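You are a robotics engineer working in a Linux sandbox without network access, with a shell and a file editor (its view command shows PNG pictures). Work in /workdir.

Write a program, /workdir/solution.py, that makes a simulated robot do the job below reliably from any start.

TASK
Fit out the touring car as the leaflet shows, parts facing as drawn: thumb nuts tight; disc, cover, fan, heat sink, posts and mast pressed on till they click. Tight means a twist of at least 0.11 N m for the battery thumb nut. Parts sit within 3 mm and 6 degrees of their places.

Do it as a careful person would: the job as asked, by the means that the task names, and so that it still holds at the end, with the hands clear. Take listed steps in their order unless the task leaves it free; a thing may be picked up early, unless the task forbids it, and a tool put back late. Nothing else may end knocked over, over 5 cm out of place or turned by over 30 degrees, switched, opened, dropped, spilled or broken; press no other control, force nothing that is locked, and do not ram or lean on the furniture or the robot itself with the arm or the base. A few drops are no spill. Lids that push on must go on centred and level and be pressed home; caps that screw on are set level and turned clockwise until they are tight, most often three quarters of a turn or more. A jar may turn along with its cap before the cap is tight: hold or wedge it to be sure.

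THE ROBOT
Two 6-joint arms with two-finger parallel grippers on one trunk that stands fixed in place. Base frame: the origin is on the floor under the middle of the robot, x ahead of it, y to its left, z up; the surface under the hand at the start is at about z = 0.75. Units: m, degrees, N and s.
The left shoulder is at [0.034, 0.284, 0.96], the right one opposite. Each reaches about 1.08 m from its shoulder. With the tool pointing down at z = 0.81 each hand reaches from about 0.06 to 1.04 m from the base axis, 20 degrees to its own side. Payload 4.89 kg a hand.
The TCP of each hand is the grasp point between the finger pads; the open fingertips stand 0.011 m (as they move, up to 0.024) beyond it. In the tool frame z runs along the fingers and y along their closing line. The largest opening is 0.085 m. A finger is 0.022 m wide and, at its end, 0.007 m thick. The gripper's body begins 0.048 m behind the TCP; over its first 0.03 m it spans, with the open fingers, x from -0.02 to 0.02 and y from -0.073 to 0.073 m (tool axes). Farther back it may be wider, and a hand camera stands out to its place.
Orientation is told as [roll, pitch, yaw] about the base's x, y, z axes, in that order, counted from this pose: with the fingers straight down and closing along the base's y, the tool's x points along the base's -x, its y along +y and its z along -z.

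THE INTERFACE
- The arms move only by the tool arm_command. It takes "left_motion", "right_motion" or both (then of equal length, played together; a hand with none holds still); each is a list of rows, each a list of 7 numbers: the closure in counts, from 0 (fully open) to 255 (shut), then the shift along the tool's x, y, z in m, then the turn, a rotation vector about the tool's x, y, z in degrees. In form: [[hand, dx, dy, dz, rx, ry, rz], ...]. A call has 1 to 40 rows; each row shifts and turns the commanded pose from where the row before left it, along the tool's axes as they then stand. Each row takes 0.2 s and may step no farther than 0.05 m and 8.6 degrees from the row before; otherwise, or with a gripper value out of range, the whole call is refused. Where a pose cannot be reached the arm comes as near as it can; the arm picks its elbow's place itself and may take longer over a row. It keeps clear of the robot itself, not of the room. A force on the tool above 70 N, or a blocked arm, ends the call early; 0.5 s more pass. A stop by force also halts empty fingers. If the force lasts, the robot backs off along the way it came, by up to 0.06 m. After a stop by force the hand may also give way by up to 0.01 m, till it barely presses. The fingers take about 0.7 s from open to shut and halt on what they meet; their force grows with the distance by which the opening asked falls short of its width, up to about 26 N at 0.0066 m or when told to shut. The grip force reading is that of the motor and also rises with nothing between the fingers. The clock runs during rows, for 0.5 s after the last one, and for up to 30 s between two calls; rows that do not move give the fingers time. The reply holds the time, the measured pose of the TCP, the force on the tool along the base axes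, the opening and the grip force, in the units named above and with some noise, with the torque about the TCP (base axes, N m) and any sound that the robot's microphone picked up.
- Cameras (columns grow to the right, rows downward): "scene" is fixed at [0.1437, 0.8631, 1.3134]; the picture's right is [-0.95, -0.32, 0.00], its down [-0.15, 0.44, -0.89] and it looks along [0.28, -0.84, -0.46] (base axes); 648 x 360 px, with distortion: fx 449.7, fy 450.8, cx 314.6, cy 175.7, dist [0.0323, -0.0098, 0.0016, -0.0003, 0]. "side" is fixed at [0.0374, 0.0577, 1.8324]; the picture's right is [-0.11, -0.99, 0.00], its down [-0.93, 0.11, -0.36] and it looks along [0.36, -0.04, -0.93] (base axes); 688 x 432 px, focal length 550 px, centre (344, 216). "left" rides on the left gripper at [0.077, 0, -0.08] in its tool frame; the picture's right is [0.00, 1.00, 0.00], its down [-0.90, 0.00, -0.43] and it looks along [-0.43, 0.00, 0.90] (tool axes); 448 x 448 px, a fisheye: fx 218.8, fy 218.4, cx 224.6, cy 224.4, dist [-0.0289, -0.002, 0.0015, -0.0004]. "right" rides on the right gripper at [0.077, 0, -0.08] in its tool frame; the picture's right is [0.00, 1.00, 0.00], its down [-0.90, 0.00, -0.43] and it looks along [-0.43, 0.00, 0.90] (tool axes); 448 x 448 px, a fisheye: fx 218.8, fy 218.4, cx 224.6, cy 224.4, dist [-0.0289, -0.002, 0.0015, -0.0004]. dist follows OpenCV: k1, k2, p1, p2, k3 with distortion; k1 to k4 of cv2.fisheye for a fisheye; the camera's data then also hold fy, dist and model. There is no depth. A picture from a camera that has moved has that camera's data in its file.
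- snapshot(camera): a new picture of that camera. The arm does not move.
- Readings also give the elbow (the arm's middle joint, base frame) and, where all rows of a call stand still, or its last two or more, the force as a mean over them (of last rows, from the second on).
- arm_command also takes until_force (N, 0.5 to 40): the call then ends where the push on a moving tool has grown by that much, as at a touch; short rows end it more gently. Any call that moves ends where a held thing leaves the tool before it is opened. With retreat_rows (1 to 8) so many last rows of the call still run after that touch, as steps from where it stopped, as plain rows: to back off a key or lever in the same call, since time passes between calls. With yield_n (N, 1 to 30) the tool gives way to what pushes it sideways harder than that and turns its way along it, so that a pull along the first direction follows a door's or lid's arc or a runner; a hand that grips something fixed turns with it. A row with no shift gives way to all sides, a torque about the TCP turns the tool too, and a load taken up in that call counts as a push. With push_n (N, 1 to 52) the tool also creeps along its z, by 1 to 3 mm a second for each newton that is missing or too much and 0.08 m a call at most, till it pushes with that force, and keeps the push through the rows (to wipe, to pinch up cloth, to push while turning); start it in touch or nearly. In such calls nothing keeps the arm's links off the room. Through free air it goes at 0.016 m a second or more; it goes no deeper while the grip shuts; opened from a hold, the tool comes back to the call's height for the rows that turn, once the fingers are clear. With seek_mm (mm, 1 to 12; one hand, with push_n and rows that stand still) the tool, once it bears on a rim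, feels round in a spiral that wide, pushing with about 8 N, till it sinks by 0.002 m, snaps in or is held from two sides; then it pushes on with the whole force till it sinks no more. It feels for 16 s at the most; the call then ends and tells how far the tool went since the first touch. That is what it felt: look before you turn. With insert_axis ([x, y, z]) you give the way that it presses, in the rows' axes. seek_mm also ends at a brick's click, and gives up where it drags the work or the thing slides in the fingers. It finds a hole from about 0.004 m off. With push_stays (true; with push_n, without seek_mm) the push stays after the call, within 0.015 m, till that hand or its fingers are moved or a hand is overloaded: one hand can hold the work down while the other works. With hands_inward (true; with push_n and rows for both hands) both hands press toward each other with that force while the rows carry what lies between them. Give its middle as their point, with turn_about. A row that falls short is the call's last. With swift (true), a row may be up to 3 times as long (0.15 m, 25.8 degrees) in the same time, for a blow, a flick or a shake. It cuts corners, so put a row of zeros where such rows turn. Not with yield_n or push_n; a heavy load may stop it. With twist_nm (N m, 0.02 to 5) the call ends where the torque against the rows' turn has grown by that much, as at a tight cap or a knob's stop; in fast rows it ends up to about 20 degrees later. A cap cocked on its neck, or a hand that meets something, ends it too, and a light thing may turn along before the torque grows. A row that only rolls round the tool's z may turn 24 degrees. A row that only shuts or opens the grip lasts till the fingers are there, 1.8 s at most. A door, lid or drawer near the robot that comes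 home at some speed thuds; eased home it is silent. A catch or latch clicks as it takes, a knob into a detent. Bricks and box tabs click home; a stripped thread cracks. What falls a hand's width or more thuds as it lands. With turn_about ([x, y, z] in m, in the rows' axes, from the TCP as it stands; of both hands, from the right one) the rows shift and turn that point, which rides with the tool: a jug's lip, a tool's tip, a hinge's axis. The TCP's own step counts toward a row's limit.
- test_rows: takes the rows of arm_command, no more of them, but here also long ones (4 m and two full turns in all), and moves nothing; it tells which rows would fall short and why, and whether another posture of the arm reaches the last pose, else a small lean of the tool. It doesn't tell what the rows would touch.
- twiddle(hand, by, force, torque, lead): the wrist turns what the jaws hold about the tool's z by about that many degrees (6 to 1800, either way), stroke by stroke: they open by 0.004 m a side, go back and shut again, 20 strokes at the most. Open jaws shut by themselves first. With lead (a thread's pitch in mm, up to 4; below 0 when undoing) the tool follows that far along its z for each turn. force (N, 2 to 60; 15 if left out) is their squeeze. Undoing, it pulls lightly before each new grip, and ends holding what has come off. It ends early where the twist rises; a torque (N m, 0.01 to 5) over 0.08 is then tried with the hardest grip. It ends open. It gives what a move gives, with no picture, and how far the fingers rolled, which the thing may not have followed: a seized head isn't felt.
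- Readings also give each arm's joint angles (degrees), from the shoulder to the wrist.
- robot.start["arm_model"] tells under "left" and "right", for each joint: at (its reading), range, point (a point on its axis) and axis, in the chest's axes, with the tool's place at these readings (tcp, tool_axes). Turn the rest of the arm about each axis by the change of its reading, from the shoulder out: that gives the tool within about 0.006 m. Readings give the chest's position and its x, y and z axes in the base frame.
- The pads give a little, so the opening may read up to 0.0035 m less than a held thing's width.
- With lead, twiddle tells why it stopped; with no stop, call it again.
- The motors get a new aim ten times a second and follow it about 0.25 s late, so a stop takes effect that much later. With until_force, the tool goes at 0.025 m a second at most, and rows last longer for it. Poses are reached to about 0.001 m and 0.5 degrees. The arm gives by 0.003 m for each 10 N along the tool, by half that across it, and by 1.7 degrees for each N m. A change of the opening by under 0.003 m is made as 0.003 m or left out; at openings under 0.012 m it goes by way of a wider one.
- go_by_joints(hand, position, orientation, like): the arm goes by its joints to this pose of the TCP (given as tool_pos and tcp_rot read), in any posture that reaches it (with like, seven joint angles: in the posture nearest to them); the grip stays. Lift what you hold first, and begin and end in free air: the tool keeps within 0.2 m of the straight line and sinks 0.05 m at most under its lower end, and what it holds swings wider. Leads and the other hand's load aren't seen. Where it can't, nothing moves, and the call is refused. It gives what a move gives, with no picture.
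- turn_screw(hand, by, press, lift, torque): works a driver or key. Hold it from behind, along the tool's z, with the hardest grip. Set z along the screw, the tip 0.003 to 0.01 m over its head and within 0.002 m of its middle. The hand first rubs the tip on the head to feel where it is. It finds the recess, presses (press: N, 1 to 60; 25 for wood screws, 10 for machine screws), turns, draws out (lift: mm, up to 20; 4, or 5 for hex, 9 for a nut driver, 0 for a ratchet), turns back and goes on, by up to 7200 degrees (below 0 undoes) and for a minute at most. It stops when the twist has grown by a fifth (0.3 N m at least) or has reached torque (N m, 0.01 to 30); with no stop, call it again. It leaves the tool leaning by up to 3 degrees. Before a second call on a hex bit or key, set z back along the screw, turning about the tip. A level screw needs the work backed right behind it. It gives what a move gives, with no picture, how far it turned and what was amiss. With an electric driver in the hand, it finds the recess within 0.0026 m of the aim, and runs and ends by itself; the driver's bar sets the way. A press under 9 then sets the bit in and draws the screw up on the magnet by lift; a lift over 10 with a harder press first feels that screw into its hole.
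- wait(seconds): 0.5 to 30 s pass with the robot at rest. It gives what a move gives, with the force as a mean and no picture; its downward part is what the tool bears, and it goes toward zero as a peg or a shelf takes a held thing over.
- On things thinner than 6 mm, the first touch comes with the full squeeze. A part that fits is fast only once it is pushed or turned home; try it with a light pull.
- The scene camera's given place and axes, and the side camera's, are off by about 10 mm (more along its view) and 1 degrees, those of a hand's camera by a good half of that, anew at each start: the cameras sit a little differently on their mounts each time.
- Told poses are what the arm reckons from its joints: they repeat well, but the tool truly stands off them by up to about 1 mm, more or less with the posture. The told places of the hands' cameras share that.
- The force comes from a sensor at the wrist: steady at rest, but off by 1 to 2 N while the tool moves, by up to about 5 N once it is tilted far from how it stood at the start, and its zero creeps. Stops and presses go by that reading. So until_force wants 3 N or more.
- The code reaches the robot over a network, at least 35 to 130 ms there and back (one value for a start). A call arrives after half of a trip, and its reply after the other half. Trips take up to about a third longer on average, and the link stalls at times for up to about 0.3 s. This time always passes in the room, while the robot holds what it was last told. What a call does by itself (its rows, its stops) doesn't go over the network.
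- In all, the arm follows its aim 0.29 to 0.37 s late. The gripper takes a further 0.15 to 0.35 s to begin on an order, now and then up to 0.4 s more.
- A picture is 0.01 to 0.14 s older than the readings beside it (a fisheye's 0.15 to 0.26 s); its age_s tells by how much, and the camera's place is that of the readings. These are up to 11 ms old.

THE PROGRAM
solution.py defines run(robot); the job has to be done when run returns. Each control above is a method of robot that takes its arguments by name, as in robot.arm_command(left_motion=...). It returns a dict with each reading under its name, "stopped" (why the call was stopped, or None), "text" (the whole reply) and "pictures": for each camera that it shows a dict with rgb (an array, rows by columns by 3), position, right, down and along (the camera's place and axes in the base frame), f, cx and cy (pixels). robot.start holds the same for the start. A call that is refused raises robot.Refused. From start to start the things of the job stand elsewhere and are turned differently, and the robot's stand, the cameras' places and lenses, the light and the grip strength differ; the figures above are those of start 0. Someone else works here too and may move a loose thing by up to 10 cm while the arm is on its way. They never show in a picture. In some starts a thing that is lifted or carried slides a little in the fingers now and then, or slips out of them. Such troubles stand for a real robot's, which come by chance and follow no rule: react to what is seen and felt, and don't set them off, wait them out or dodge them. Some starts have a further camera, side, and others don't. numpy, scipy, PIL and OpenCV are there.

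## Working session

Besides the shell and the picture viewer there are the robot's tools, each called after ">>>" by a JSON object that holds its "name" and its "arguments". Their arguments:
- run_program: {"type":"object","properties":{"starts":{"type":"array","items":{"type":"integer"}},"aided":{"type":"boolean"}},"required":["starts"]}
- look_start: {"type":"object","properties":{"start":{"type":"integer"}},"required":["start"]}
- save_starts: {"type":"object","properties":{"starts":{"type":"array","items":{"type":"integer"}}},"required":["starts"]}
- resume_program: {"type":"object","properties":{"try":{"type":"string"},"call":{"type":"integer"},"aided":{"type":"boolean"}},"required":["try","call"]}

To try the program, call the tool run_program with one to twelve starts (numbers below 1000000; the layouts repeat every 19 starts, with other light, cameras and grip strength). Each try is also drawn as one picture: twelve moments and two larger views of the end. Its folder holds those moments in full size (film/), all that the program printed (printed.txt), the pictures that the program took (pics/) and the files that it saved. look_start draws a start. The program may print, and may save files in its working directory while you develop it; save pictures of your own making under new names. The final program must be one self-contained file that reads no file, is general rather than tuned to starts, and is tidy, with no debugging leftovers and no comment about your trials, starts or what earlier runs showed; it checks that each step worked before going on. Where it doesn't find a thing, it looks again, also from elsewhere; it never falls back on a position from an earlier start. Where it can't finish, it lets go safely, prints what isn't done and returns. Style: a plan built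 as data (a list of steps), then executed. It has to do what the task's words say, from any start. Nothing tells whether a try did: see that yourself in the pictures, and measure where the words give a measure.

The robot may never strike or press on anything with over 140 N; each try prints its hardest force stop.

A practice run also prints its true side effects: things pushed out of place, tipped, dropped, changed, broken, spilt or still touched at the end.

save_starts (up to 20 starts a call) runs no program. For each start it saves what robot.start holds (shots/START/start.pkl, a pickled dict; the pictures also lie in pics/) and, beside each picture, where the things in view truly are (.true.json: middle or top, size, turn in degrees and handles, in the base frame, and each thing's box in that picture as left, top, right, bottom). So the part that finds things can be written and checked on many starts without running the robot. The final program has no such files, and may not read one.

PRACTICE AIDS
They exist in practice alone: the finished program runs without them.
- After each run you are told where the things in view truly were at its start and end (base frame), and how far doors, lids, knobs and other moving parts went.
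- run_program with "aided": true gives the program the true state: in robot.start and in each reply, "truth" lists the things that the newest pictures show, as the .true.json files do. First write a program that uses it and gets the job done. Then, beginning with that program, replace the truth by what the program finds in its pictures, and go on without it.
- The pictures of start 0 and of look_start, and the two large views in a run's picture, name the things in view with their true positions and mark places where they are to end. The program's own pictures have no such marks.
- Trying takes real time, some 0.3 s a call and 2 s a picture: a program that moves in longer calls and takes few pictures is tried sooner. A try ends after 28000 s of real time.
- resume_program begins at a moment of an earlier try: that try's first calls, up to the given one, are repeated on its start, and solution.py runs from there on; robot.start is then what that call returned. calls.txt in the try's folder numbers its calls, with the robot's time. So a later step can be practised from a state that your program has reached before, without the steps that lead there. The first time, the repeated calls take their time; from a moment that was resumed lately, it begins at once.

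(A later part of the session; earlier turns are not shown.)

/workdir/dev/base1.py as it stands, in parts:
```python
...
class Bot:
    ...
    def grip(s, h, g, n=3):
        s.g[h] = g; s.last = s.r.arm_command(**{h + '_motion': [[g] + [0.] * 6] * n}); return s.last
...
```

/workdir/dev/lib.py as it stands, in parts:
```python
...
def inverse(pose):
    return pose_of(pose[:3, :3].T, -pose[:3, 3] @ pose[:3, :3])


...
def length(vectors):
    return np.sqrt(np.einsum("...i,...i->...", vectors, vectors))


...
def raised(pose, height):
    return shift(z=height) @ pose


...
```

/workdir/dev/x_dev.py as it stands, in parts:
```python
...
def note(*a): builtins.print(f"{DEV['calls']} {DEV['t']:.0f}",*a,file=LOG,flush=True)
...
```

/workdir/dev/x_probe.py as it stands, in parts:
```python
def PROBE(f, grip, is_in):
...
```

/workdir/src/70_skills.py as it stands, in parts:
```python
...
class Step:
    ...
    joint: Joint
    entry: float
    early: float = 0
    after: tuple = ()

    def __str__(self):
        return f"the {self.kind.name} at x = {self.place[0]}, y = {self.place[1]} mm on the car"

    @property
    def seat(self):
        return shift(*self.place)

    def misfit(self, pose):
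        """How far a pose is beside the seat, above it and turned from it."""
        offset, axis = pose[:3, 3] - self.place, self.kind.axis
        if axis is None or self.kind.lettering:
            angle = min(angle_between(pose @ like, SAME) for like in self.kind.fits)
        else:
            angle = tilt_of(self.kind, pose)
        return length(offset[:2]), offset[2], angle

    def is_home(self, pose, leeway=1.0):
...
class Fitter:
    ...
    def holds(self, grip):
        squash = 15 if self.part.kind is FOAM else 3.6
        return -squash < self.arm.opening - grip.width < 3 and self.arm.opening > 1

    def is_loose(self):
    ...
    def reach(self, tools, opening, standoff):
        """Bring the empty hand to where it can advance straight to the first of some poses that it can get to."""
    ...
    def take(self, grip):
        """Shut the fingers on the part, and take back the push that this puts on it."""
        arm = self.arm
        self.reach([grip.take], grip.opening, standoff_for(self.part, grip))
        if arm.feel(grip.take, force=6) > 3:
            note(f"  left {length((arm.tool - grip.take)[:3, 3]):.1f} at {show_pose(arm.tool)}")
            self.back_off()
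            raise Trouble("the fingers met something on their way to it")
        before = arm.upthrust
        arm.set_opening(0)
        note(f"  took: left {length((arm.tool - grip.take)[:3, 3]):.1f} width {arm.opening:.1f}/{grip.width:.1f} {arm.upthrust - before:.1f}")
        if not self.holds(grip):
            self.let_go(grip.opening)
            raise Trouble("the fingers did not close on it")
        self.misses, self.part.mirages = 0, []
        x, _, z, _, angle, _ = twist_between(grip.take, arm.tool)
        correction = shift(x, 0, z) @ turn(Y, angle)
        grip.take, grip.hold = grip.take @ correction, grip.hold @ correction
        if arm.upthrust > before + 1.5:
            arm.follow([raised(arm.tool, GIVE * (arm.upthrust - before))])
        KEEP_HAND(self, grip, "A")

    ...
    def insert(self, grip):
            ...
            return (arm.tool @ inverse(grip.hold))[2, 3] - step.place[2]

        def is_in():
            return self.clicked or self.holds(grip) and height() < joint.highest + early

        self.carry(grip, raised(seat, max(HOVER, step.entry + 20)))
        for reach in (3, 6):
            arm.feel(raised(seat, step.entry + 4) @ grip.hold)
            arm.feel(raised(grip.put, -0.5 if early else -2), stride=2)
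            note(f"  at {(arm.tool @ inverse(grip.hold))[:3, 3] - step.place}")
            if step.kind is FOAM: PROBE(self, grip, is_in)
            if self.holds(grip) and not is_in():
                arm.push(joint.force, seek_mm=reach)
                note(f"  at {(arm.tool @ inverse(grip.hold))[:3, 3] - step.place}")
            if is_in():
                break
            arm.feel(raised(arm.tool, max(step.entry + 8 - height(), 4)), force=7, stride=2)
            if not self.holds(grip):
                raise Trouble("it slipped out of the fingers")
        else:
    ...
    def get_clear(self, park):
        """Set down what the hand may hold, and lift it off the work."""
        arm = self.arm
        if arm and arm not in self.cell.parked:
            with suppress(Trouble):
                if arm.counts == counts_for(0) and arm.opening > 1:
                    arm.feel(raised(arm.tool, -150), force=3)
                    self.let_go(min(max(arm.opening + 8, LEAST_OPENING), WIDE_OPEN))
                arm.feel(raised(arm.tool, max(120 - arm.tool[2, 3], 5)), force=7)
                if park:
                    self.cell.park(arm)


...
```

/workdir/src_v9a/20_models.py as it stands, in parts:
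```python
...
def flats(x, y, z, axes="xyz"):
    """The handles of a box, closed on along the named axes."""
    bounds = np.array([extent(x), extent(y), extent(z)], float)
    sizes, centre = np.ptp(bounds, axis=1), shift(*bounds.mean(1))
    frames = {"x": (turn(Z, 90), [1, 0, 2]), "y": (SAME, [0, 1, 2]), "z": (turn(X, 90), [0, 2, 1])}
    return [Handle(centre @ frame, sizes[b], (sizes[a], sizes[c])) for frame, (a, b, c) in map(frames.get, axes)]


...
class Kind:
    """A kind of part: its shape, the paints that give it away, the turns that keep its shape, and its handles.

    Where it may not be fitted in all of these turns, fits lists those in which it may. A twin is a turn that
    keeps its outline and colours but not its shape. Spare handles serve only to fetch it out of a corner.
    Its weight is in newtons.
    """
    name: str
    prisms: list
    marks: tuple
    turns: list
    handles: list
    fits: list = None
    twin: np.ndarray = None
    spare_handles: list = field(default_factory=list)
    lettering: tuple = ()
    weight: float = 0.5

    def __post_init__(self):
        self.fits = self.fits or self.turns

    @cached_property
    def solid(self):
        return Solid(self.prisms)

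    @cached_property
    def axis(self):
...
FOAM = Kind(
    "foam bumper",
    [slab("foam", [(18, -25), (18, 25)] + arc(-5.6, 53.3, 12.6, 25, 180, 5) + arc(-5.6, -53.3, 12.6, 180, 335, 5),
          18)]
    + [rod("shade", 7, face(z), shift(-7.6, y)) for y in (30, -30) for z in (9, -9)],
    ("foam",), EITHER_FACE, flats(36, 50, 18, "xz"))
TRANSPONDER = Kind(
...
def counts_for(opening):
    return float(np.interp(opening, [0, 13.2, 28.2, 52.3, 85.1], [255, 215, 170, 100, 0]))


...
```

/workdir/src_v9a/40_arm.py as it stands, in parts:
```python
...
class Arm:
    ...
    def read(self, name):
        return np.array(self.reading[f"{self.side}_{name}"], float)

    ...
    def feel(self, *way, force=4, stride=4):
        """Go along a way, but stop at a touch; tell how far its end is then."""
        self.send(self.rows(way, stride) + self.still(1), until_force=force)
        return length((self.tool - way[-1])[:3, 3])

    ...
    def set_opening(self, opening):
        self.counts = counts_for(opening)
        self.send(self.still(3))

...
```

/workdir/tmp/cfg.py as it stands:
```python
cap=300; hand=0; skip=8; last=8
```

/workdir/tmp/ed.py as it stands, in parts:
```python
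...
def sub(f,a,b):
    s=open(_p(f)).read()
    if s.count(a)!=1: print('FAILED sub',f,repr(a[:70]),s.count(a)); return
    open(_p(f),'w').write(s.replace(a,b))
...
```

>>> {"name": "run_program", "arguments": {"starts": [1016,193,1014,195], "aided": true}}

```text
start 1016: the program ran to its end; ended at 301 s after 201 calls; force stops 0; side effects: car bumper is still touched; picture: runs/030_start1016/film.png
truly, at the start (base frame, m): car servo middle [0.695, 0.319, 0.77], turned 43.0 degrees; car receiver middle [0.692, 0.136, 0.758], turned -65.0 degrees; car speed controller middle [0.68, 0.223, 0.766], turned -105.0 degrees; car motor middle [0.467, -0.227, 0.784], turned -180.0 degrees; race battery middle [0.354, -0.297, 0.778], turned 125.0 degrees; battery strap middle [0.38, -0.143, 0.772], turned -111.0 degrees; foam bumper middle [0.322, 0.228, 0.768], turned -178.0 degrees; bumper plate middle [0.399, -0.007, 0.772], turned -154.0 degrees; lap transponder middle [0.297, -0.151, 0.756], turned 75.0 degrees; servo disc middle [0.317, 0.323, 0.754], turned 162.0 degrees; receiver cover middle [0.483, 0.365, 0.772], turned -116.0 degrees; cooling fan middle [0.434, 0.171, 0.771], turned 1.0 degrees; motor heat sink middle [0.676, -0.337, 0.758], turned 47.0 degrees; battery thumb nut middle [0.467, -0.18, 0.771], turned 103.0 degrees; battery thumb nut middle [0.68, -0.12, 0.755], turned 90.0 degrees; body shell post middle [0.42, 0.29, 0.789], turned -90.0 degrees
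truly, at the end (base frame, m): car servo middle [0.695, 0.319, 0.77], turned 43.0 degrees; car receiver middle [0.692, 0.136, 0.758], turned -65.0 degrees; car speed controller middle [0.68, 0.223, 0.766], turned -105.0 degrees; car motor middle [0.467, -0.227, 0.784], turned -180.0 degrees; race battery middle [0.354, -0.297, 0.778], turned 125.0 degrees; battery strap middle [0.38, -0.143, 0.772], turned -111.0 degrees; foam bumper middle [0.543, 0.215, 0.84], turned -90.0 degrees; bumper plate middle [0.399, -0.007, 0.772], turned -154.0 degrees; lap transponder middle [0.297, -0.151, 0.756], turned 75.0 degrees; servo disc middle [0.317, 0.323, 0.754], turned 162.0 degrees; receiver cover middle [0.483, 0.365, 0.772], turned -116.0 degrees; cooling fan middle [0.434, 0.171, 0.771], turned 1.0 degrees; motor heat sink middle [0.676, -0.337, 0.758], turned 47.0 degrees; battery thumb nut middle [0.467, -0.18, 0.771], turned 103.0 degrees; battery thumb nut middle [0.68, -0.12, 0.755], turned 90.0 degrees; body shell post middle [0.42, 0.29, 0.789], turned -90.0 degrees

start 193: the program ran to its end; ended at 303 s after 205 calls; force stops 0; side effects: none; picture: runs/030_start193/film.png
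truly, at the start (base frame, m): car servo middle [0.842, 0.066, 0.77], turned 94.0 degrees; car receiver middle [0.449, -0.005, 0.758], turned -124.0 degrees; car speed controller middle [0.775, 0.181, 0.776], turned -27.0 degrees; car motor middle [0.457, -0.241, 0.768], turned -162.0 degrees; race battery middle [0.799, -0.356, 0.778], turned 10.0 degrees; battery strap middle [0.556, -0.191, 0.772], turned 93.0 degrees; foam bumper middle [0.479, 0.207, 0.769], turned -179.0 degrees; bumper plate middle [0.482, 0.052, 0.769], turned -108.0 degrees; lap transponder middle [0.667, -0.437, 0.758], turned -10.0 degrees; servo disc middle [0.746, 0.261, 0.77], turned 92.0 degrees; receiver cover middle [0.833, 0.152, 0.756], turned -29.0 degrees; cooling fan middle [0.826, 0.254, 0.755], turned 168.0 degrees; motor heat sink middle [0.509, -0.358, 0.774], turned -75.0 degrees; battery thumb nut middle [0.599, -0.236, 0.771], turned -73.0 degrees; battery thumb nut middle [0.477, -0.312, 0.755], turned -161.0 degrees; body shell post middle [0.554, 0.292, 0.773], turned 10.0 degrees
truly, at the end (base frame, m): car servo middle [0.842, 0.066, 0.77], turned 94.0 degrees; car receiver middle [0.449, -0.005, 0.758], turned -124.0 degrees; car speed controller middle [0.775, 0.181, 0.776], turned -27.0 degrees; car motor middle [0.457, -0.241, 0.768], turned -162.0 degrees; race battery middle [0.799, -0.356, 0.778], turned 10.0 degrees; battery strap middle [0.556, -0.191, 0.772], turned 93.0 degrees; foam bumper middle [0.677, 0.235, 0.786], turned -62.0 degrees; bumper plate middle [0.482, 0.052, 0.769], turned -108.0 degrees; lap transponder middle [0.667, -0.437, 0.758], turned -10.0 degrees; servo disc middle [0.747, 0.261, 0.77], turned 92.0 degrees; receiver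 cover middle [0.833, 0.152, 0.756], turned -29.0 degrees; cooling fan middle [0.826, 0.254, 0.755], turned 168.0 degrees; motor heat sink middle [0.509, -0.358, 0.774], turned -75.0 degrees; battery thumb nut middle [0.599, -0.236, 0.771], turned -73.0 degrees; battery thumb nut middle [0.477, -0.312, 0.755], turned -161.0 degrees; body shell post middle [0.554, 0.292, 0.773], turned 10.0 degrees

start 1014: the program ran to its end; ended at 281 s after 181 calls; force stops 0; side effects: none; picture: runs/030_start1014/film.png
truly, at the start (base frame, m): car servo middle [0.829, 0.224, 0.77], turned 127.0 degrees; car receiver middle [0.646, 0.277, 0.774], turned 6.0 degrees; car speed controller middle [0.596, -0.101, 0.776], turned -107.0 degrees; car motor middle [0.733, -0.24, 0.784], turned 84.0 degrees; race battery middle [0.498, -0.386, 0.778], turned -113.0 degrees; battery strap middle [0.66, -0.399, 0.772], turned -114.0 degrees; foam bumper middle [0.462, 0.085, 0.759], turned -10.0 degrees; bumper plate middle [0.533, -0.01, 0.772], turned 0.0 degrees; lap transponder middle [0.799, -0.442, 0.762], turned -167.0 degrees; servo disc middle [0.814, 0.12, 0.754], turned 39.0 degrees; receiver cover middle [0.822, 0.304, 0.764], turned -27.0 degrees; cooling fan middle [0.736, 0.242, 0.771], turned -97.0 degrees; motor heat sink middle [0.859, -0.311, 0.758], turned 117.0 degrees; battery thumb nut middle [0.598, -0.263, 0.771], turned -176.0 degrees; battery thumb nut middle [0.522, -0.301, 0.771], turned 35.0 degrees; body shell post middle [0.595, 0.203, 0.773], turned -104.0 degrees
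truly, at the end (base frame, m): car servo middle [0.829, 0.224, 0.77], turned 127.0 degrees; car receiver middle [0.646, 0.277, 0.774], turned 6.0 degrees; car speed controller middle [0.596, -0.101, 0.776], turned -107.0 degrees; car motor middle [0.733, -0.24, 0.784], turned 84.0 degrees; race battery middle [0.498, -0.386, 0.778], turned -113.0 degrees; battery strap middle [0.66, -0.399, 0.772], turned -114.0 degrees; foam bumper middle [0.693, 0.167, 0.804], turned -90.0 degrees; bumper plate middle [0.533, -0.01, 0.772], turned 0.0 degrees; lap transponder middle [0.799, -0.442, 0.762], turned -167.0 degrees; servo disc middle [0.814, 0.12, 0.754], turned 39.0 degrees; receiver cover middle [0.823, 0.304, 0.764], turned -27.0 degrees; cooling fan middle [0.736, 0.242, 0.771], turned -97.0 degrees; motor heat sink middle [0.859, -0.311, 0.758], turned 117.0 degrees; battery thumb nut middle [0.598, -0.263, 0.771], turned -176.0 degrees; battery thumb nut middle [0.522, -0.301, 0.771], turned 35.0 degrees; body shell post middle [0.595, 0.203, 0.773], turned -104.0 degrees

start 195: the program ran to its end; ended at 281 s after 181 calls; force stops 0; side effects: none; picture: runs/030_start195/film.png
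truly, at the start (base frame, m): car servo middle [0.448, 0.28, 0.76], turned -128.0 degrees; car receiver middle [0.626, 0.186, 0.774], turned -26.0 degrees; car speed controller middle [0.591, -0.028, 0.776], turned 148.0 degrees; car motor middle [0.833, -0.315, 0.774], turned -89.0 degrees; race battery middle [0.678, -0.413, 0.778], turned 4.0 degrees; battery strap middle [0.503, -0.182, 0.772], turned -4.0 degrees; foam bumper middle [0.498, 0.125, 0.775], turned -23.0 degrees; bumper plate middle [0.467, 0.014, 0.766], turned -65.0 degrees; lap transponder middle [0.469, -0.311, 0.756], turned 116.0 degrees; servo disc middle [0.839, 0.244, 0.754], turned 44.0 degrees; receiver cover middle [0.744, 0.277, 0.772], turned -172.0 degrees; cooling fan middle [0.633, 0.272, 0.771], turned 21.0 degrees; motor heat sink middle [0.793, -0.235, 0.774], turned -84.0 degrees; battery thumb nut middle [0.635, -0.29, 0.771], turned -135.0 degrees; battery thumb nut middle [0.481, -0.379, 0.755], turned 98.0 degrees; body shell post middle [0.57, 0.24, 0.789], turned -90.0 degrees
truly, at the end (base frame, m): car servo middle [0.448, 0.28, 0.76], turned -128.0 degrees; car receiver middle [0.626, 0.186, 0.774], turned -26.0 degrees; car speed controller middle [0.591, -0.028, 0.776], turned 148.0 degrees; car motor middle [0.833, -0.315, 0.774], turned -89.0 degrees; race battery middle [0.678, -0.413, 0.778], turned 4.0 degrees; battery strap middle [0.503, -0.182, 0.772], turned -4.0 degrees; foam bumper middle [0.693, 0.167, 0.804], turned -90.0 degrees; bumper plate middle [0.467, 0.014, 0.766], turned -64.0 degrees; lap transponder middle [0.469, -0.311, 0.756], turned 116.0 degrees; servo disc middle [0.839, 0.244, 0.754], turned 44.0 degrees; receiver cover middle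 [0.744, 0.277, 0.772], turned -172.0 degrees; cooling fan middle [0.633, 0.272, 0.771], turned 21.0 degrees; motor heat sink middle [0.793, -0.235, 0.774], turned -84.0 degrees; battery thumb nut middle [0.635, -0.29, 0.771], turned -135.0 degrees; battery thumb nut middle [0.481, -0.379, 0.755], turned 98.0 degrees; body shell post middle [0.57, 0.24, 0.789], turned -90.0 degrees
```

```bash
cd /workdir; for s in 1016 193 1014 195; do echo == $s; grep -v "^.* > \(push\|until\)" runs/030_start$s/log.txt | sed -n '/grip left seats=True/,$p' | cut -c1-130 | grep -v "near\|misfit"; done
```

```text
== 1016
148 202   grip left seats=True c2.3 0/0 w36+10/10 to [191.6   0.   48. ] [180.   0.   0.]
154 214   took: left 0.5 width 24.0/36.0 0.4
159 223   at [-0.1  0.3 31.3]
162 227   probe -2.5 0: [-3.2 -0.2 31.5] w=24.0 F=[ 0.3 -0.4  0.1]
163 229       pushed: [-3.3 -0.4 31.3] w=24.0 F=[-1.7  0.5  7.1]
167 234   probe -1.5 0: [-1.3  0.4 31.2] w=24.0 F=[ 0.6 -0.1  0.6]
168 236       pushed: [-1.3  0.3 31.2] w=24.0 F=[-1.4  0.7  7.7]
172 242   probe -3.5 0: [-3.2 -0.1 31.1] w=24.0 F=[0.4 0.5 0.6]
173 244       pushed: [-3.2 -0.2 31.1] w=24.0 F=[-1.3  0.8  7.1]
177 249   probe 2.5 0: [ 2.3 -0.1 31.2] w=24.0 F=[1.6 0.2 0.5]
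178 252       pushed: [ 2.2 -0.2 31.2] w=24.0 F=[-0.6  1.1  9.9]
182 257   probe 1.5 0: [ 1.8  0.9 31.5] w=24.0 F=[ 0.5 -0.1 -0.3]
183 259       pushed: [ 1.7  0.7 31.2] w=24.0 F=[-0.1  0.2  7.5]
187 264   probe 0 2: [ 0.2  2.1 31.2] w=24.0 F=[ 0.2  0.7 -0.2]
188 266       pushed: [ 0.1  2.  31.1] w=24.0 F=[-1.8  1.4  9.3]
192 272   probe 0 -2: [ 0.1 -2.1 31.3] w=24.0 F=[ 0.7 -1.   0. ]
193 274       pushed: [ 0.1 -2.2 31.2] w=24.0 F=[-1.9 -0.4  9.4]
196 294   at [-2.8  4.7 31. ]
199 299   at [-0.5  0.9 31.2]
201 301 halted
201 301 end cpu 53 ['333420', '215292']
== 193
120 174   grip left seats=True c5.3 42/0 w36+7/10 to [191.6   0.   43. ] [0. 0. 0.]
126 187   took: left 1.2 width 24.5/36.0 3.0
128 193   TROUBLE it slipped out of the fingers 
142 215   seen 0.36 odds 0.2 [231.  215.8   4.7] [ 76. -85.  10.]
148 215   grip left seats=False c7.4 10/45 w18+10/10 to [270.   14.   29.4] [-15. -43.  -9.]
154 228   took: left 0.9 width 12.4/18.0 1.5
158 239   down: left 0.6
170 257   seen 0.61 odds 1.1 [258.7  13.7  18.3] [-152.  -90.  -47.]
176 257   grip left seats=False c6.9 15/45 w18+10/10 to [270.   14.   29.4] [ 15. -43.   9.]
182 271   took: left 0.9 width 12.4/18.0 0.3
186 280   down: left 4.7
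198 298   seen 0.56 odds 1.2 [260.1  14.9  20.3] [ -4. -80.  27.]
204 298   grip left seats=False c7.3 18/45 w18+10/10 to [270.   14.   29.4] [ 15. -43.   9.]
205 303 halted
205 303 end cpu 58 ['335512', '238272']
== 1014
120 173   grip left seats=True c4.6 0/0 w36+4/10 to [191.6   0.   43. ] [0. 0. 0.]
126 184   took: left 1.7 width 23.9/36.0 3.1
132 197   at [ 0.1 -0.1 30.7]
135 201   probe -2.5 0: [-2.3 -0.5 30. ] w=23.9 F=[0.1 0.4 0.5]
136 203       pushed: [-2.1 -0.6 29.4] w=23.9 F=[0.6 1.3 8.5]
140 209   probe -1.5 0: [-1.8 -0.4 29.6] w=23.9 F=[ 0.3 -0.2  0.8]
141 211       pushed: [-1.8 -0.6 29.3] w=23.9 F=[-0.4  0.1  8.1]
145 217   probe -3.5 0: [-3.9  0.4 30.8] w=23.9 F=[ 0.3 -0.2 -0.6]
146 219       pushed: [-4.   0.2 30.6] w=24.5 F=[-2.   0.5  8.1]
150 225   probe 2.5 0: [ 2.8  0.4 30.6] w=23.9 F=[0.  0.7 0.4]
151 227       pushed: [ 2.8  0.3 30.5] w=24.5 F=[-1.8  1.3  8.9]
155 233   probe 1.5 0: [ 0.9 -0.2 30.7] w=23.9 F=[0.  0.8 0.7]
156 235       pushed: [ 0.8 -0.3 30.6] w=24.5 F=[-1.9  1.3  8.9]
160 241   probe 0 2: [ 0.1  2.1 30.8] w=23.9 F=[ 0.4 -0.3  0.5]
161 243       pushed: [ 0.1  2.  30.6] w=24.5 F=[-1.3  0.7  8.7]
165 249   probe 0 -2: [-0.1 -2.2 30.6] w=23.9 F=[0.3 0.  0.6]
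166 251       pushed: [-0.2 -2.2 30.5] w=24.5 F=[-2.   0.9  8.3]
168 264   at [ 0.7 -0.1 -1.3]
181 281   seen 0.63 odds 0.6 [191.9   0.5  38.6] [0. 0. 0.]
181 281 transponder
181 281 halted
181 281 end cpu 58 ['334740', '221900']
== 195
120 173   grip left seats=True c2.3 0/0 w36+10/10 to [191.6   0.   48. ] [0. 0. 0.]
126 183   took: left 1.7 width 24.0/36.0 4.5
132 196   at [-0.2  0.4 31.3]
135 200   probe -2.5 0: [-2.3 -0.  30.3] w=24.0 F=[0.6 0.1 1.7]
136 202       pushed: [-2.3 -0.2 30.1] w=24.0 F=[-1.1  1.   9.4]
140 208   probe -1.5 0: [-1.4  0.3 31.5] w=24.0 F=[ 1.  -0.2  1.6]
141 210       pushed: [-2.   0.  30.6] w=24.0 F=[ 0.1 -1.8  6.6]
145 216   probe -3.5 0: [-2.4  0.1 30.6] w=24.0 F=[0.5 0.3 1.1]
146 218       pushed: [-2.3 -0.  30.2] w=24.0 F=[-0.3  0.8  8.5]
150 223   probe 2.5 0: [ 1.9 -0.1 31.4] w=24.0 F=[ 0.6 -0.7  2.5]
151 226       pushed: [ 1.9 -0.2 31.3] w=24.0 F=[-1.3  0.2 10.7]
155 231   probe 1.5 0: [ 2.   0.  31.6] w=24.0 F=[ 0.7 -0.2  0.8]
156 233       pushed: [ 1.9  0.1 31.4] w=24.0 F=[-0.5  0.6  8.9]
160 239   probe 0 2: [-0.7  2.1 31.3] w=24.0 F=[0.3 0.1 1.6]
161 241       pushed: [-0.7  2.1 31.2] w=24.0 F=[-1.   0.8  7.2]
165 247   probe 0 -2: [ 0.8 -2.  31.6] w=24.0 F=[ 0.  -0.1  2.1]
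166 249       pushed: [ 0.8 -2.  31.4] w=24.0 F=[-1.2  0.2  8.2]
168 264   at [ 0.3  0.8 -0.8]
181 281   seen 0.60 odds 0.8 [192.    0.6  38.3] [0. 0. 0.]
181 281 transponder
181 281 halted
181 281 end cpu 50 ['335292', '224728']
```

```bash
cd /workdir && sed -n 75,100p src/20_models.py && PYTHONPATH=tmp python3 - <<'E'
from ed import *
sub('70_skills.py','''            if step.kind is FOAM: PROBE(self, grip, is_in)
''','')
sub('70_skills.py','''        squash = 15 if self.part.kind is FOAM else 3.6
        return -squash < self.arm.opening - grip.width < 3 and self.arm.opening > 1
''','''        return self.arm.gripping and -3.6 < self.arm.opening - grip.width + self.part.kind.squash < 3
''')
sub('70_skills.py','''        arm.set_opening(0)
        note(f"  took: left {length((arm.tool - grip.take)[:3, 3]):.1f} width {arm.opening:.1f}/{grip.width:.1f} {arm.upthrust - before:.1f}")''',
'''        arm.set_opening(squash and grip.width - squash)
        note(f"  took: left {length((arm.tool - grip.take)[:3, 3]):.1f} width {arm.opening:.1f}/{grip.width:.1f} {arm.upthrust - before:.1f} f{arm.read('finger_force'):.1f}")''')
sub('70_skills.py','''        arm = self.arm
        self.reach([grip.take]''','''        arm, squash = self.arm, self.part.kind.squash
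        self.reach([grip.take]''')
sub('70_skills.py','''                if arm.counts == counts_for(0) and arm.opening > 1:''','''                if arm.gripping:''')
sub('70_skills.py','''            arm.feel(raised(grip.put, -0.5 if early else -2), stride=2)
            note(f"  at {(arm.tool @ inverse(grip.hold))[:3, 3] - step.place}")''','''            arm.feel(raised(grip.put, -0.5 if early else -2), stride=2)
            note(f"  at {(arm.tool @ inverse(grip.hold))[:3, 3] - step.place} w{arm.opening:.1f} f{arm.read('finger_force'):.1f}")''')
sub('40_arm.py','''    @property
    def upthrust(self):''','''    @property
    def gripping(self):
        return self.opening > 1 and self.read("finger_force") > 1.8

    @property
    def upthrust(self):''')
sub('20_models.py','''    Its weight is in newtons.
''','''    Its weight is in newtons. A soft part is squashed only a little, so that its holes stay open.
''')
sub('20_models.py','''    weight: float = 0.5
''','''    weight: float = 0.5
    squash: float = 0
''')
sub('20_models.py','''flats(36, 50, 18, "xz"))''','''flats(36, 50, 18, "xz"), squash=3)''')
E
echo "cap=330; hand=0; skip=8; last=8" > tmp/cfg.py
python3 build.py dev/x_dev.py; grep -n "def counts_for" -A8 src/*.py; grep -o "finger_force[^,]*" -r runs/027_start1016/calls.txt | head -3; head -c 600 runs/027_start1016/calls.txt
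```

```text
    weight: float = 0.5

    def __post_init__(self):
        self.fits = self.fits or self.turns

    @cached_property
    def solid(self):
        return Solid(self.prisms)

    @cached_property
    def axis(self):
        """The axis of a round part."""
        return unit(rotation_vector(self.turns[2])) if len(self.turns) >= len(ANY_WAY) else None

    @property
    def slender(self):
        """Whether it would topple on the car unless it is on its pin."""
        long, wide, high = np.ptp(self.solid.corners, axis=0)
        return high > 3 * max(long, wide)


MOTOR = Kind(
    "motor",
    [rod("ivory", 34.5, (17.5, 25), ALONG_Y), rod("steel", 36, (8.5, 17.5), ALONG_Y),
     rod("teal", 36, (-17.3, 8.5), ALONG_Y), rod("steel", 36, (-25, -17.3), ALONG_Y),
     rod("steel", 3, (-29.5, -25), ALONG_Y), rod("brass", 10.5, (-35, -29.5), ALONG_Y)],
src/20_models.py:261:def counts_for(opening):
src/20_models.py-262-    return float(np.interp(opening, [0, 13.2, 28.2, 52.3, 85.1], [255, 215, 170, 100, 0]))
src/20_models.py-263-
src/20_models.py-264-
src/20_models.py-265-def fingertip(opening):
src/20_models.py-266-    """How far the fingertips stand beyond the grasp point at this opening."""
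src/20_models.py-267-    return np.sqrt(57.5 ** 2 - (opening / 2 - 5.7) ** 2) - 33.2
src/20_models.py-268-
src/20_models.py-269-
1 1.7 s test_rows
2 5.6 s arm_command
3 5.7 s test_rows
4 9.8 s arm_command
5 9.8 s snapshot
6 9.9 s test_rows
7 13.2 s arm_command
8 13.2 s snapshot
9 13.2 s test_rows
10 16.5 s arm_command
11 16.6 s snapshot
12 16.6 s test_rows
13 18.1 s arm_command
14 18.2 s snapshot
15 18.3 s test_rows
16 20.1 s arm_command
17 20.2 s snapshot
18 20.2 s test_rows
19 21.9 s arm_command
20 22.0 s snapshot
21 22.9 s test_rows
22 25.8 s arm_command
23 25.8 s snapshot
24 25.9 s test_rows
25 28.4 s arm_command
26 28.4 s snapshot
27 28.5 s test_rows
28 31.2 s arm_command
29 31.3 s snapshot
30 31.4 s test_rows
31 3
```

>>> {"name": "run_program", "arguments": {"starts": [1016,193,1014,195,201,198], "aided": true}}

```text
start 1016: the program ran to its end; ended at 241 s after 171 calls; force stops 0; side effects: none; picture: runs/031_start1016/film.png
truly, at the start (base frame, m): car servo middle [0.695, 0.319, 0.77], turned 43.0 degrees; car receiver middle [0.692, 0.136, 0.758], turned -65.0 degrees; car speed controller middle [0.68, 0.223, 0.766], turned -105.0 degrees; car motor middle [0.467, -0.227, 0.784], turned -180.0 degrees; race battery middle [0.354, -0.297, 0.778], turned 125.0 degrees; battery strap middle [0.38, -0.143, 0.772], turned -111.0 degrees; foam bumper middle [0.322, 0.228, 0.768], turned -178.0 degrees; bumper plate middle [0.399, -0.007, 0.772], turned -154.0 degrees; lap transponder middle [0.297, -0.151, 0.756], turned 75.0 degrees; servo disc middle [0.317, 0.323, 0.754], turned 162.0 degrees; receiver cover middle [0.483, 0.365, 0.772], turned -116.0 degrees; cooling fan middle [0.434, 0.171, 0.771], turned 1.0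 degrees; motor heat sink middle [0.676, -0.337, 0.758], turned 47.0 degrees; battery thumb nut middle [0.467, -0.18, 0.771], turned 103.0 degrees; battery thumb nut middle [0.68, -0.12, 0.755], turned 90.0 degrees; body shell post middle [0.42, 0.29, 0.789], turned -90.0 degrees
truly, at the end (base frame, m): car servo middle [0.695, 0.319, 0.77], turned 43.0 degrees; car receiver middle [0.692, 0.136, 0.758], turned -65.0 degrees; car speed controller middle [0.68, 0.223, 0.766], turned -105.0 degrees; car motor middle [0.467, -0.227, 0.784], turned -180.0 degrees; race battery middle [0.354, -0.297, 0.778], turned 125.0 degrees; battery strap middle [0.38, -0.143, 0.772], turned -111.0 degrees; foam bumper middle [0.543, 0.217, 0.804], turned -90.0 degrees; bumper plate middle [0.399, -0.007, 0.772], turned -154.0 degrees; lap transponder middle [0.297, -0.151, 0.756], turned 75.0 degrees; servo disc middle [0.317, 0.323, 0.754], turned 162.0 degrees; receiver cover middle [0.483, 0.365, 0.772], turned -116.0 degrees; cooling fan middle [0.434, 0.171, 0.771], turned 1.0 degrees; motor heat sink middle [0.676, -0.337, 0.758], turned 47.0 degrees; battery thumb nut middle [0.467, -0.18, 0.771], turned 103.0 degrees; battery thumb nut middle [0.68, -0.12, 0.755], turned 90.0 degrees; body shell post middle [0.42, 0.29, 0.789], turned -90.0 degrees

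start 193: the program ran to its end; ended at 332 s after 210 calls; force stops 0; side effects: none; picture: runs/031_start193/film.png
truly, at the start (base frame, m): car servo middle [0.842, 0.066, 0.77], turned 94.0 degrees; car receiver middle [0.449, -0.005, 0.758], turned -124.0 degrees; car speed controller middle [0.775, 0.181, 0.776], turned -27.0 degrees; car motor middle [0.457, -0.241, 0.768], turned -162.0 degrees; race battery middle [0.799, -0.356, 0.778], turned 10.0 degrees; battery strap middle [0.556, -0.191, 0.772], turned 93.0 degrees; foam bumper middle [0.479, 0.207, 0.769], turned -179.0 degrees; bumper plate middle [0.482, 0.052, 0.769], turned -108.0 degrees; lap transponder middle [0.667, -0.437, 0.758], turned -10.0 degrees; servo disc middle [0.746, 0.261, 0.77], turned 92.0 degrees; receiver cover middle [0.833, 0.152, 0.756], turned -29.0 degrees; cooling fan middle [0.826, 0.254, 0.755], turned 168.0 degrees; motor heat sink middle [0.509, -0.358, 0.774], turned -75.0 degrees; battery thumb nut middle [0.599, -0.236, 0.771], turned -73.0 degrees; battery thumb nut middle [0.477, -0.312, 0.755], turned -161.0 degrees; body shell post middle [0.554, 0.292, 0.773], turned 10.0 degrees
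truly, at the end (base frame, m): car servo middle [0.842, 0.066, 0.77], turned 94.0 degrees; car receiver middle [0.449, -0.005, 0.758], turned -124.0 degrees; car speed controller middle [0.775, 0.181, 0.776], turned -27.0 degrees; car motor middle [0.457, -0.241, 0.768], turned -162.0 degrees; race battery middle [0.799, -0.356, 0.778], turned 10.0 degrees; battery strap middle [0.556, -0.191, 0.772], turned 93.0 degrees; foam bumper middle [0.678, 0.244, 0.775], turned -120.0 degrees; bumper plate middle [0.482, 0.052, 0.769], turned -108.0 degrees; lap transponder middle [0.667, -0.437, 0.758], turned -10.0 degrees; servo disc middle [0.746, 0.261, 0.77], turned 92.0 degrees; receiver cover middle [0.833, 0.152, 0.756], turned -29.0 degrees; cooling fan middle [0.826, 0.254, 0.755], turned 168.0 degrees; motor heat sink middle [0.509, -0.358, 0.774], turned -75.0 degrees; battery thumb nut middle [0.599, -0.236, 0.771], turned -73.0 degrees; battery thumb nut middle [0.477, -0.312, 0.755], turned -161.0 degrees; body shell post middle [0.554, 0.292, 0.773], turned 10.0 degrees

start 1014: the program ran to its end; ended at 298 s after 195 calls; force stops 0; side effects: none; picture: runs/031_start1014/film.png
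truly, at the start (base frame, m): car servo middle [0.829, 0.224, 0.77], turned 127.0 degrees; car receiver middle [0.646, 0.277, 0.774], turned 6.0 degrees; car speed controller middle [0.596, -0.101, 0.776], turned -107.0 degrees; car motor middle [0.733, -0.24, 0.784], turned 84.0 degrees; race battery middle [0.498, -0.386, 0.778], turned -113.0 degrees; battery strap middle [0.66, -0.399, 0.772], turned -114.0 degrees; foam bumper middle [0.462, 0.085, 0.759], turned -10.0 degrees; bumper plate middle [0.533, -0.01, 0.772], turned 0.0 degrees; lap transponder middle [0.799, -0.442, 0.762], turned -167.0 degrees; servo disc middle [0.814, 0.12, 0.754], turned 39.0 degrees; receiver cover middle [0.822, 0.304, 0.764], turned -27.0 degrees; cooling fan middle [0.736, 0.242, 0.771], turned -97.0 degrees; motor heat sink middle [0.859, -0.311, 0.758], turned 117.0 degrees; battery thumb nut middle [0.598, -0.263, 0.771], turned -176.0 degrees; battery thumb nut middle [0.522, -0.301, 0.771], turned 35.0 degrees; body shell post middle [0.595, 0.203, 0.773], turned -104.0 degrees
truly, at the end (base frame, m): car servo middle [0.829, 0.224, 0.77], turned 127.0 degrees; car receiver middle [0.646, 0.277, 0.774], turned 6.0 degrees; car speed controller middle [0.596, -0.101, 0.776], turned -107.0 degrees; car motor middle [0.733, -0.24, 0.784], turned 84.0 degrees; race battery middle [0.498, -0.386, 0.778], turned -113.0 degrees; battery strap middle [0.66, -0.399, 0.772], turned -114.0 degrees; foam bumper middle [0.693, 0.167, 0.804], turned -90.0 degrees; bumper plate middle [0.533, -0.01, 0.772], turned 0.0 degrees; lap transponder middle [0.799, -0.442, 0.762], turned -167.0 degrees; servo disc middle [0.814, 0.12, 0.754], turned 39.0 degrees; receiver cover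 middle [0.822, 0.304, 0.764], turned -27.0 degrees; cooling fan middle [0.736, 0.242, 0.771], turned -97.0 degrees; motor heat sink middle [0.859, -0.311, 0.758], turned 117.0 degrees; battery thumb nut middle [0.598, -0.263, 0.771], turned -176.0 degrees; battery thumb nut middle [0.522, -0.301, 0.771], turned 35.0 degrees; body shell post middle [0.595, 0.203, 0.773], turned -104.0 degrees

start 195: the program ran to its end; ended at 212 s after 143 calls; force stops 0; side effects: none; picture: runs/031_start195/film.png
truly, at the start (base frame, m): car servo middle [0.448, 0.28, 0.76], turned -128.0 degrees; car receiver middle [0.626, 0.186, 0.774], turned -26.0 degrees; car speed controller middle [0.591, -0.028, 0.776], turned 148.0 degrees; car motor middle [0.833, -0.315, 0.774], turned -89.0 degrees; race battery middle [0.678, -0.413, 0.778], turned 4.0 degrees; battery strap middle [0.503, -0.182, 0.772], turned -4.0 degrees; foam bumper middle [0.498, 0.125, 0.775], turned -23.0 degrees; bumper plate middle [0.467, 0.014, 0.766], turned -65.0 degrees; lap transponder middle [0.469, -0.311, 0.756], turned 116.0 degrees; servo disc middle [0.839, 0.244, 0.754], turned 44.0 degrees; receiver cover middle [0.744, 0.277, 0.772], turned -172.0 degrees; cooling fan middle [0.633, 0.272, 0.771], turned 21.0 degrees; motor heat sink middle [0.793, -0.235, 0.774], turned -84.0 degrees; battery thumb nut middle [0.635, -0.29, 0.771], turned -135.0 degrees; battery thumb nut middle [0.481, -0.379, 0.755], turned 98.0 degrees; body shell post middle [0.57, 0.24, 0.789], turned -90.0 degrees
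truly, at the end (base frame, m): car servo middle [0.448, 0.28, 0.76], turned -128.0 degrees; car receiver middle [0.626, 0.186, 0.774], turned -26.0 degrees; car speed controller middle [0.591, -0.028, 0.776], turned 148.0 degrees; car motor middle [0.833, -0.315, 0.774], turned -89.0 degrees; race battery middle [0.678, -0.413, 0.778], turned 4.0 degrees; battery strap middle [0.503, -0.182, 0.772], turned -4.0 degrees; foam bumper middle [0.693, 0.167, 0.804], turned -90.0 degrees; bumper plate middle [0.467, 0.014, 0.766], turned -65.0 degrees; lap transponder middle [0.469, -0.311, 0.756], turned 116.0 degrees; servo disc middle [0.839, 0.244, 0.754], turned 44.0 degrees; receiver cover middle [0.744, 0.277, 0.772], turned -172.0 degrees; cooling fan middle [0.633, 0.272, 0.771], turned 21.0 degrees; motor heat sink middle [0.793, -0.235, 0.774], turned -84.0 degrees; battery thumb nut middle [0.635, -0.29, 0.771], turned -135.0 degrees; battery thumb nut middle [0.481, -0.379, 0.755], turned 98.0 degrees; body shell post middle [0.57, 0.24, 0.789], turned -90.0 degrees

start 201: the program ran to its end; ended at 265 s after 174 calls; force stops 0; side effects: none; picture: runs/031_start201/film.png
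truly, at the start (base frame, m): car servo middle [0.671, 0.2, 0.77], turned 78.0 degrees; car receiver middle [0.321, 0.363, 0.758], turned -20.0 degrees; car speed controller middle [0.662, 0.128, 0.769], turned -91.0 degrees; car motor middle [0.635, -0.36, 0.768], turned 55.0 degrees; race battery middle [0.489, -0.276, 0.778], turned -91.0 degrees; battery strap middle [0.359, -0.199, 0.772], turned -87.0 degrees; foam bumper middle [0.381, 0.24, 0.775], turned 88.0 degrees; bumper plate middle [0.429, 0.082, 0.772], turned -56.0 degrees; lap transponder middle [0.399, -0.297, 0.772], turned -4.0 degrees; servo disc middle [0.424, 0.153, 0.77], turned 55.0 degrees; receiver cover middle [0.661, 0.307, 0.767], turned 69.0 degrees; cooling fan middle [0.688, 0.385, 0.755], turned 137.0 degrees; motor heat sink middle [0.324, -0.077, 0.766], turned 37.0 degrees; battery thumb nut middle [0.468, -0.127, 0.771], turned -115.0 degrees; battery thumb nut middle [0.31, 0.011, 0.755], turned -88.0 degrees; body shell post middle [0.457, 0.313, 0.773], turned 18.0 degrees
truly, at the end (base frame, m): car servo middle [0.671, 0.2, 0.77], turned 78.0 degrees; car receiver middle [0.321, 0.363, 0.758], turned -20.0 degrees; car speed controller middle [0.662, 0.128, 0.769], turned -90.0 degrees; car motor middle [0.635, -0.36, 0.768], turned 55.0 degrees; race battery middle [0.489, -0.276, 0.778], turned -91.0 degrees; battery strap middle [0.359, -0.199, 0.772], turned -87.0 degrees; foam bumper middle [0.543, 0.266, 0.804], turned -90.0 degrees; bumper plate middle [0.429, 0.082, 0.772], turned -56.0 degrees; lap transponder middle [0.399, -0.297, 0.772], turned -4.0 degrees; servo disc middle [0.424, 0.153, 0.77], turned 55.0 degrees; receiver cover middle [0.661,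 0.307, 0.767], turned 69.0 degrees; cooling fan middle [0.688, 0.385, 0.755], turned 137.0 degrees; motor heat sink middle [0.324, -0.077, 0.766], turned 37.0 degrees; battery thumb nut middle [0.468, -0.127, 0.771], turned -115.0 degrees; battery thumb nut middle [0.31, 0.011, 0.755], turned -88.0 degrees; body shell post middle [0.457, 0.313, 0.773], turned 18.0 degrees

start 198: the program ran to its end; ended at 333 s after 240 calls; force stops 0; side effects: none; picture: runs/031_start198/film.png
truly, at the start (base frame, m): car servo middle [0.759, 0.195, 0.77], turned 103.0 degrees; car receiver middle [0.667, 0.262, 0.774], turned -10.0 degrees; car speed controller middle [0.451, -0.066, 0.776], turned -162.0 degrees; car motor middle [0.676, -0.279, 0.784], turned 108.0 degrees; race battery middle [0.476, -0.518, 0.762], turned 161.0 degrees; battery strap middle [0.556, -0.296, 0.772], turned 116.0 degrees; foam bumper middle [0.476, 0.055, 0.775], turned -96.0 degrees; bumper plate middle [0.367, 0.072, 0.756], turned -6.0 degrees; lap transponder middle [0.477, -0.376, 0.772], turned 148.0 degrees; servo disc middle [0.714, 0.19, 0.754], turned 34.0 degrees; receiver cover middle [0.721, 0.06, 0.764], turned -58.0 degrees; cooling fan middle [0.372, 0.233, 0.755], turned 19.0 degrees; motor heat sink middle [0.398, -0.256, 0.774], turned 94.0 degrees; battery thumb nut middle [0.483, -0.224, 0.771], turned -65.0 degrees; battery thumb nut middle [0.726, -0.459, 0.755], turned -89.0 degrees; body shell post middle [0.451, 0.178, 0.773], turned -85.0 degrees
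truly, at the end (base frame, m): car servo middle [0.759, 0.195, 0.77], turned 103.0 degrees; car receiver middle [0.667, 0.262, 0.774], turned -10.0 degrees; car speed controller middle [0.451, -0.066, 0.776], turned -162.0 degrees; car motor middle [0.676, -0.279, 0.784], turned 108.0 degrees; race battery middle [0.476, -0.518, 0.762], turned 161.0 degrees; battery strap middle [0.556, -0.296, 0.772], turned 116.0 degrees; foam bumper middle [0.593, 0.117, 0.804], turned -90.0 degrees; bumper plate middle [0.367, 0.072, 0.756], turned -6.0 degrees; lap transponder middle [0.477, -0.376, 0.772], turned 148.0 degrees; servo disc middle [0.714, 0.19, 0.754], turned 34.0 degrees; receiver cover middle [0.722, 0.06, 0.764], turned -58.0 degrees; cooling fan middle [0.372, 0.233, 0.755], turned 19.0 degrees; motor heat sink middle [0.398, -0.256, 0.774], turned 94.0 degrees; battery thumb nut middle [0.483, -0.224, 0.771], turned -65.0 degrees; battery thumb nut middle [0.726, -0.459, 0.755], turned -89.0 degrees; body shell post middle [0.451, 0.178, 0.773], turned -85.0 degrees
```

```bash
cd /workdir; for s in 1016 193 1014 195 201 198; do echo == $s; grep -v "^.* > \(until\)" runs/031_start$s/log.txt | sed -n '/foam bumper/,$p' | cut -c1-130 | grep -v "near\|misfit"; done
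```

```text
== 1016
103 115 foam bumper
114 162   seen 0.65 odds 1.5 [202.7 220.4   1.9] [ 34. -89.  57.]
120 162   grip left seats=False c7.5 1/45 w18+10/10 to [290.  -26.   19.4] [-180.  -45.   60.]
126 174   took: left 0.4 width 16.0/18.0 0.3 f2.7
130 186   down: left 0.7
142 200   seen 0.64 odds 1.4 [297.3 -13.1   8.9] [ 0.  0. 62.]
148 200   grip left seats=True c2.3 0/0 w36+10/10 to [191.6   0.   48. ] [180.   0.   0.]
154 212   took: left 0.9 width 32.8/36.0 1.0 f2.9
159 225   at [-0.1 -0.1 10.5] w32.8 f2.7
171 241   seen 0.54 odds 0.7 [191.6   0.1  37.9] [180.   1.   0.]
171 241 transponder
171 241 halted
171 241 end cpu 55 ['334032', '221848']
== 193
103 124 foam bumper
114 173   seen 0.68 odds 0.5 [232.7 213.9   3.1] [180. -42. -89.]
120 173   grip left seats=True c5.2 42/0 w36+7/10 to [191.6   0.   43. ] [0. 0. 0.]
126 187       >  z=23.3 F=[2. 1. 1.] w=34.0 the held thing left the tool 
126 187   took: left 0.8 width 34.0/36.0 0.1 f1.0
128 192   TROUBLE the fingers did not close on it 
139 207   seen 0.64 odds 0.7 [232.2 212.4   3.5] [  0. -46. -90.]
145 207   grip left seats=False c5.5 46/0 w36+4/10 to [270.   14.    9.4] [  0.   0. -30.]
151 228   took: left 0.5 width 34.0/36.0 0.0 f1.6
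153 233   TROUBLE the fingers did not close on it 
166 256   seen 0.69 odds 0.3 [232.5 212.2   3.2] [ -0. -46. -90.]
172 256   grip left seats=True c9.5 46/0 w36+4/10 to [191.6   0.   43. ] [0. 0. 0.]
178 275   took: left 0.5 width 34.4/36.0 0.0 f1.8
180 279   TROUBLE the fingers did not close on it 
193 303   seen 0.63 odds 0.3 [232.5 212.    3.7] [180. -48. -90.]
199 303   grip left seats=False c9.6 48/0 w36+4/10 to [270.   14.    9.4] [  0.   0. -30.]
205 319   took: left 0.4 width 34.0/36.0 0.2 f2.6
209 330   down: left 2.8
210 332 halted
210 332 end cpu 73 ['333904', '220280']
== 1014
103 123 foam bumper
114 173   seen 0.74 odds 1.6 [109.8 231.1  -7.1] [ 0. -0. 80.]
120 173   grip left seats=True c4.5 0/0 w36+4/10 to [191.6   0.   43. ] [0. 0. 0.]
126 190       >  z=19.2 F=[-0.  0. -0.] w=33.5 the held thing left the tool 
126 190   took: left 0.9 width 33.5/36.0 -0.6 f1.6
128 194   TROUBLE the fingers did not close on it 
139 209   seen 0.77 odds 1.8 [110.  231.3  -7.3] [-0.  1. 80.]
145 209   grip left seats=False c3.0 1/0 w36+4/10 to [ 40.  114.    9.4] [0. 0. 0.]
151 224   took: left 0.3 width 34.1/36.0 -1.5 f1.8
153 228   TROUBLE the fingers did not close on it 
166 252   seen 0.73 odds 1.8 [110.1 231.2  -7.2] [ 0. -0. 80.]
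172 252   grip left seats=True c7.3 0/0 w36+4/10 to [191.6   0.   43. ] [0. 0. 0.]
178 268   took: left 0.5 width 33.2/36.0 -0.6 f2.3
183 281   at [-0.2 -0.3  4.3] w33.2 f2.0
195 298   seen 0.64 odds 0.6 [191.4  -0.1  37.9] [-0.  1.  0.]
195 298 transponder
195 298 halted
195 298 end cpu 67 ['335072', '222268']
== 195
103 122 foam bumper
114 172   seen 0.72 odds 1.2 [150.7 195.4   9.4] [ 0. -0. 67.]
120 172   grip left seats=True c2.3 0/0 w36+10/10 to [191.6   0.   48. ] [0. 0. 0.]
126 182   took: left 0.6 width 32.0/36.0 1.2 f3.4
131 196   at [-0.3 -0.   8.4] w32.0 f3.2
143 212   seen 0.64 odds 0.7 [191.6  -0.1  38.5] [ 0.  0. -0.]
143 212 transponder
143 212 halted
143 212 end cpu 49 ['333580', '202452']
== 201
103 124 foam bumper
114 171   seen 0.74 odds 1.2 [164.9 162.5   9.3] [ -0.  -0. 178.]
120 171   grip left seats=False c0.4 0/0 w36+10/10 to [260.  -26.    9.4] [  0.   0. -30.]
126 186   took: left 0.9 width 32.0/36.0 0.5 f3.4
130 203   down: left 6.0
142 219   seen 0.63 odds 1.1 [260.  -25.9  14.3] [  5.   3. -29.]
148 219   grip left seats=True c2.5 6/0 w36+10/10 to [191.6   0.   48. ] [0. 0. 0.]
154 230   took: left 0.7 width 31.6/36.0 0.3 f3.4
159 240   at [-0.  -0.2 27.4] w31.6 f2.9
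160 246       > push_n=10 seek_mm=3 z=52.1 F=[ 0. -0.  1.] w=31.6 it sank and bears again, or is held from two sides 
160 246   at [-0.3 -1.1 -7.3]
174 265   seen 0.70 odds 0.7 [191.    0.2  38.1] [-0.  0.  0.]
174 265 transponder
174 265 halted
174 265 end cpu 55 ['333468', '232220']
== 198
103 114 foam bumper
114 167   seen 0.69 odds 0.5 [130.  116.9   9.3] [ 1. -0. -7.]
120 167   grip left seats=True c2.5 1/0 w36+10/10 to [191.6   0.   43. ] [0. 0. 0.]
126 179   took: left 0.6 width 32.0/36.0 0.7 f2.9
126 179   out [-40.3  28.   76. ]
130 186   TROUBLE it did not come free 
141 200   seen 0.66 odds 0.8 [129.1 116.9   9.2] [ 0. -1. -7.]
147 200   grip left seats=True c2.7 1/0 w36+10/10 to [191.6   0.   43. ] [0. 0. 0.]
153 216   took: left 0.9 width 33.7/36.0 1.7 f2.6
154 217   out [-39.7  28.   76. ]
158 224   TROUBLE it did not come free 
171 247   seen 0.00 odds -0.1 [122.  124.2   9.4] [ 0. -0. -6.]
192 272   seen 0.24 odds 0.4 [-30.4  69.    8.5] [ -0.   4. -90.]
213 294   seen 0.75 odds 0.6 [121.9 124.3   9.7] [ 0. -0. -6.]
219 294   grip left seats=True c5.2 0/0 w36+10/10 to [191.6   0.   48. ] [0. 0. 0.]
225 303   took: left 1.1 width 32.0/36.0 2.5 f3.7
226 304   out [-35.9  16.   72. ]
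231 319   at [-0.2  0.4 25.4] w32.0 f3.0
232 321       > push_n=10 seek_mm=3 z=71.5 F=[ 0. -1. -0.] w=32.0 the held thing left the tool 
232 321   at [-0.2 -0.1 10.6]
240 333 halted
240 333 end cpu 60 ['334428', '206080']
```

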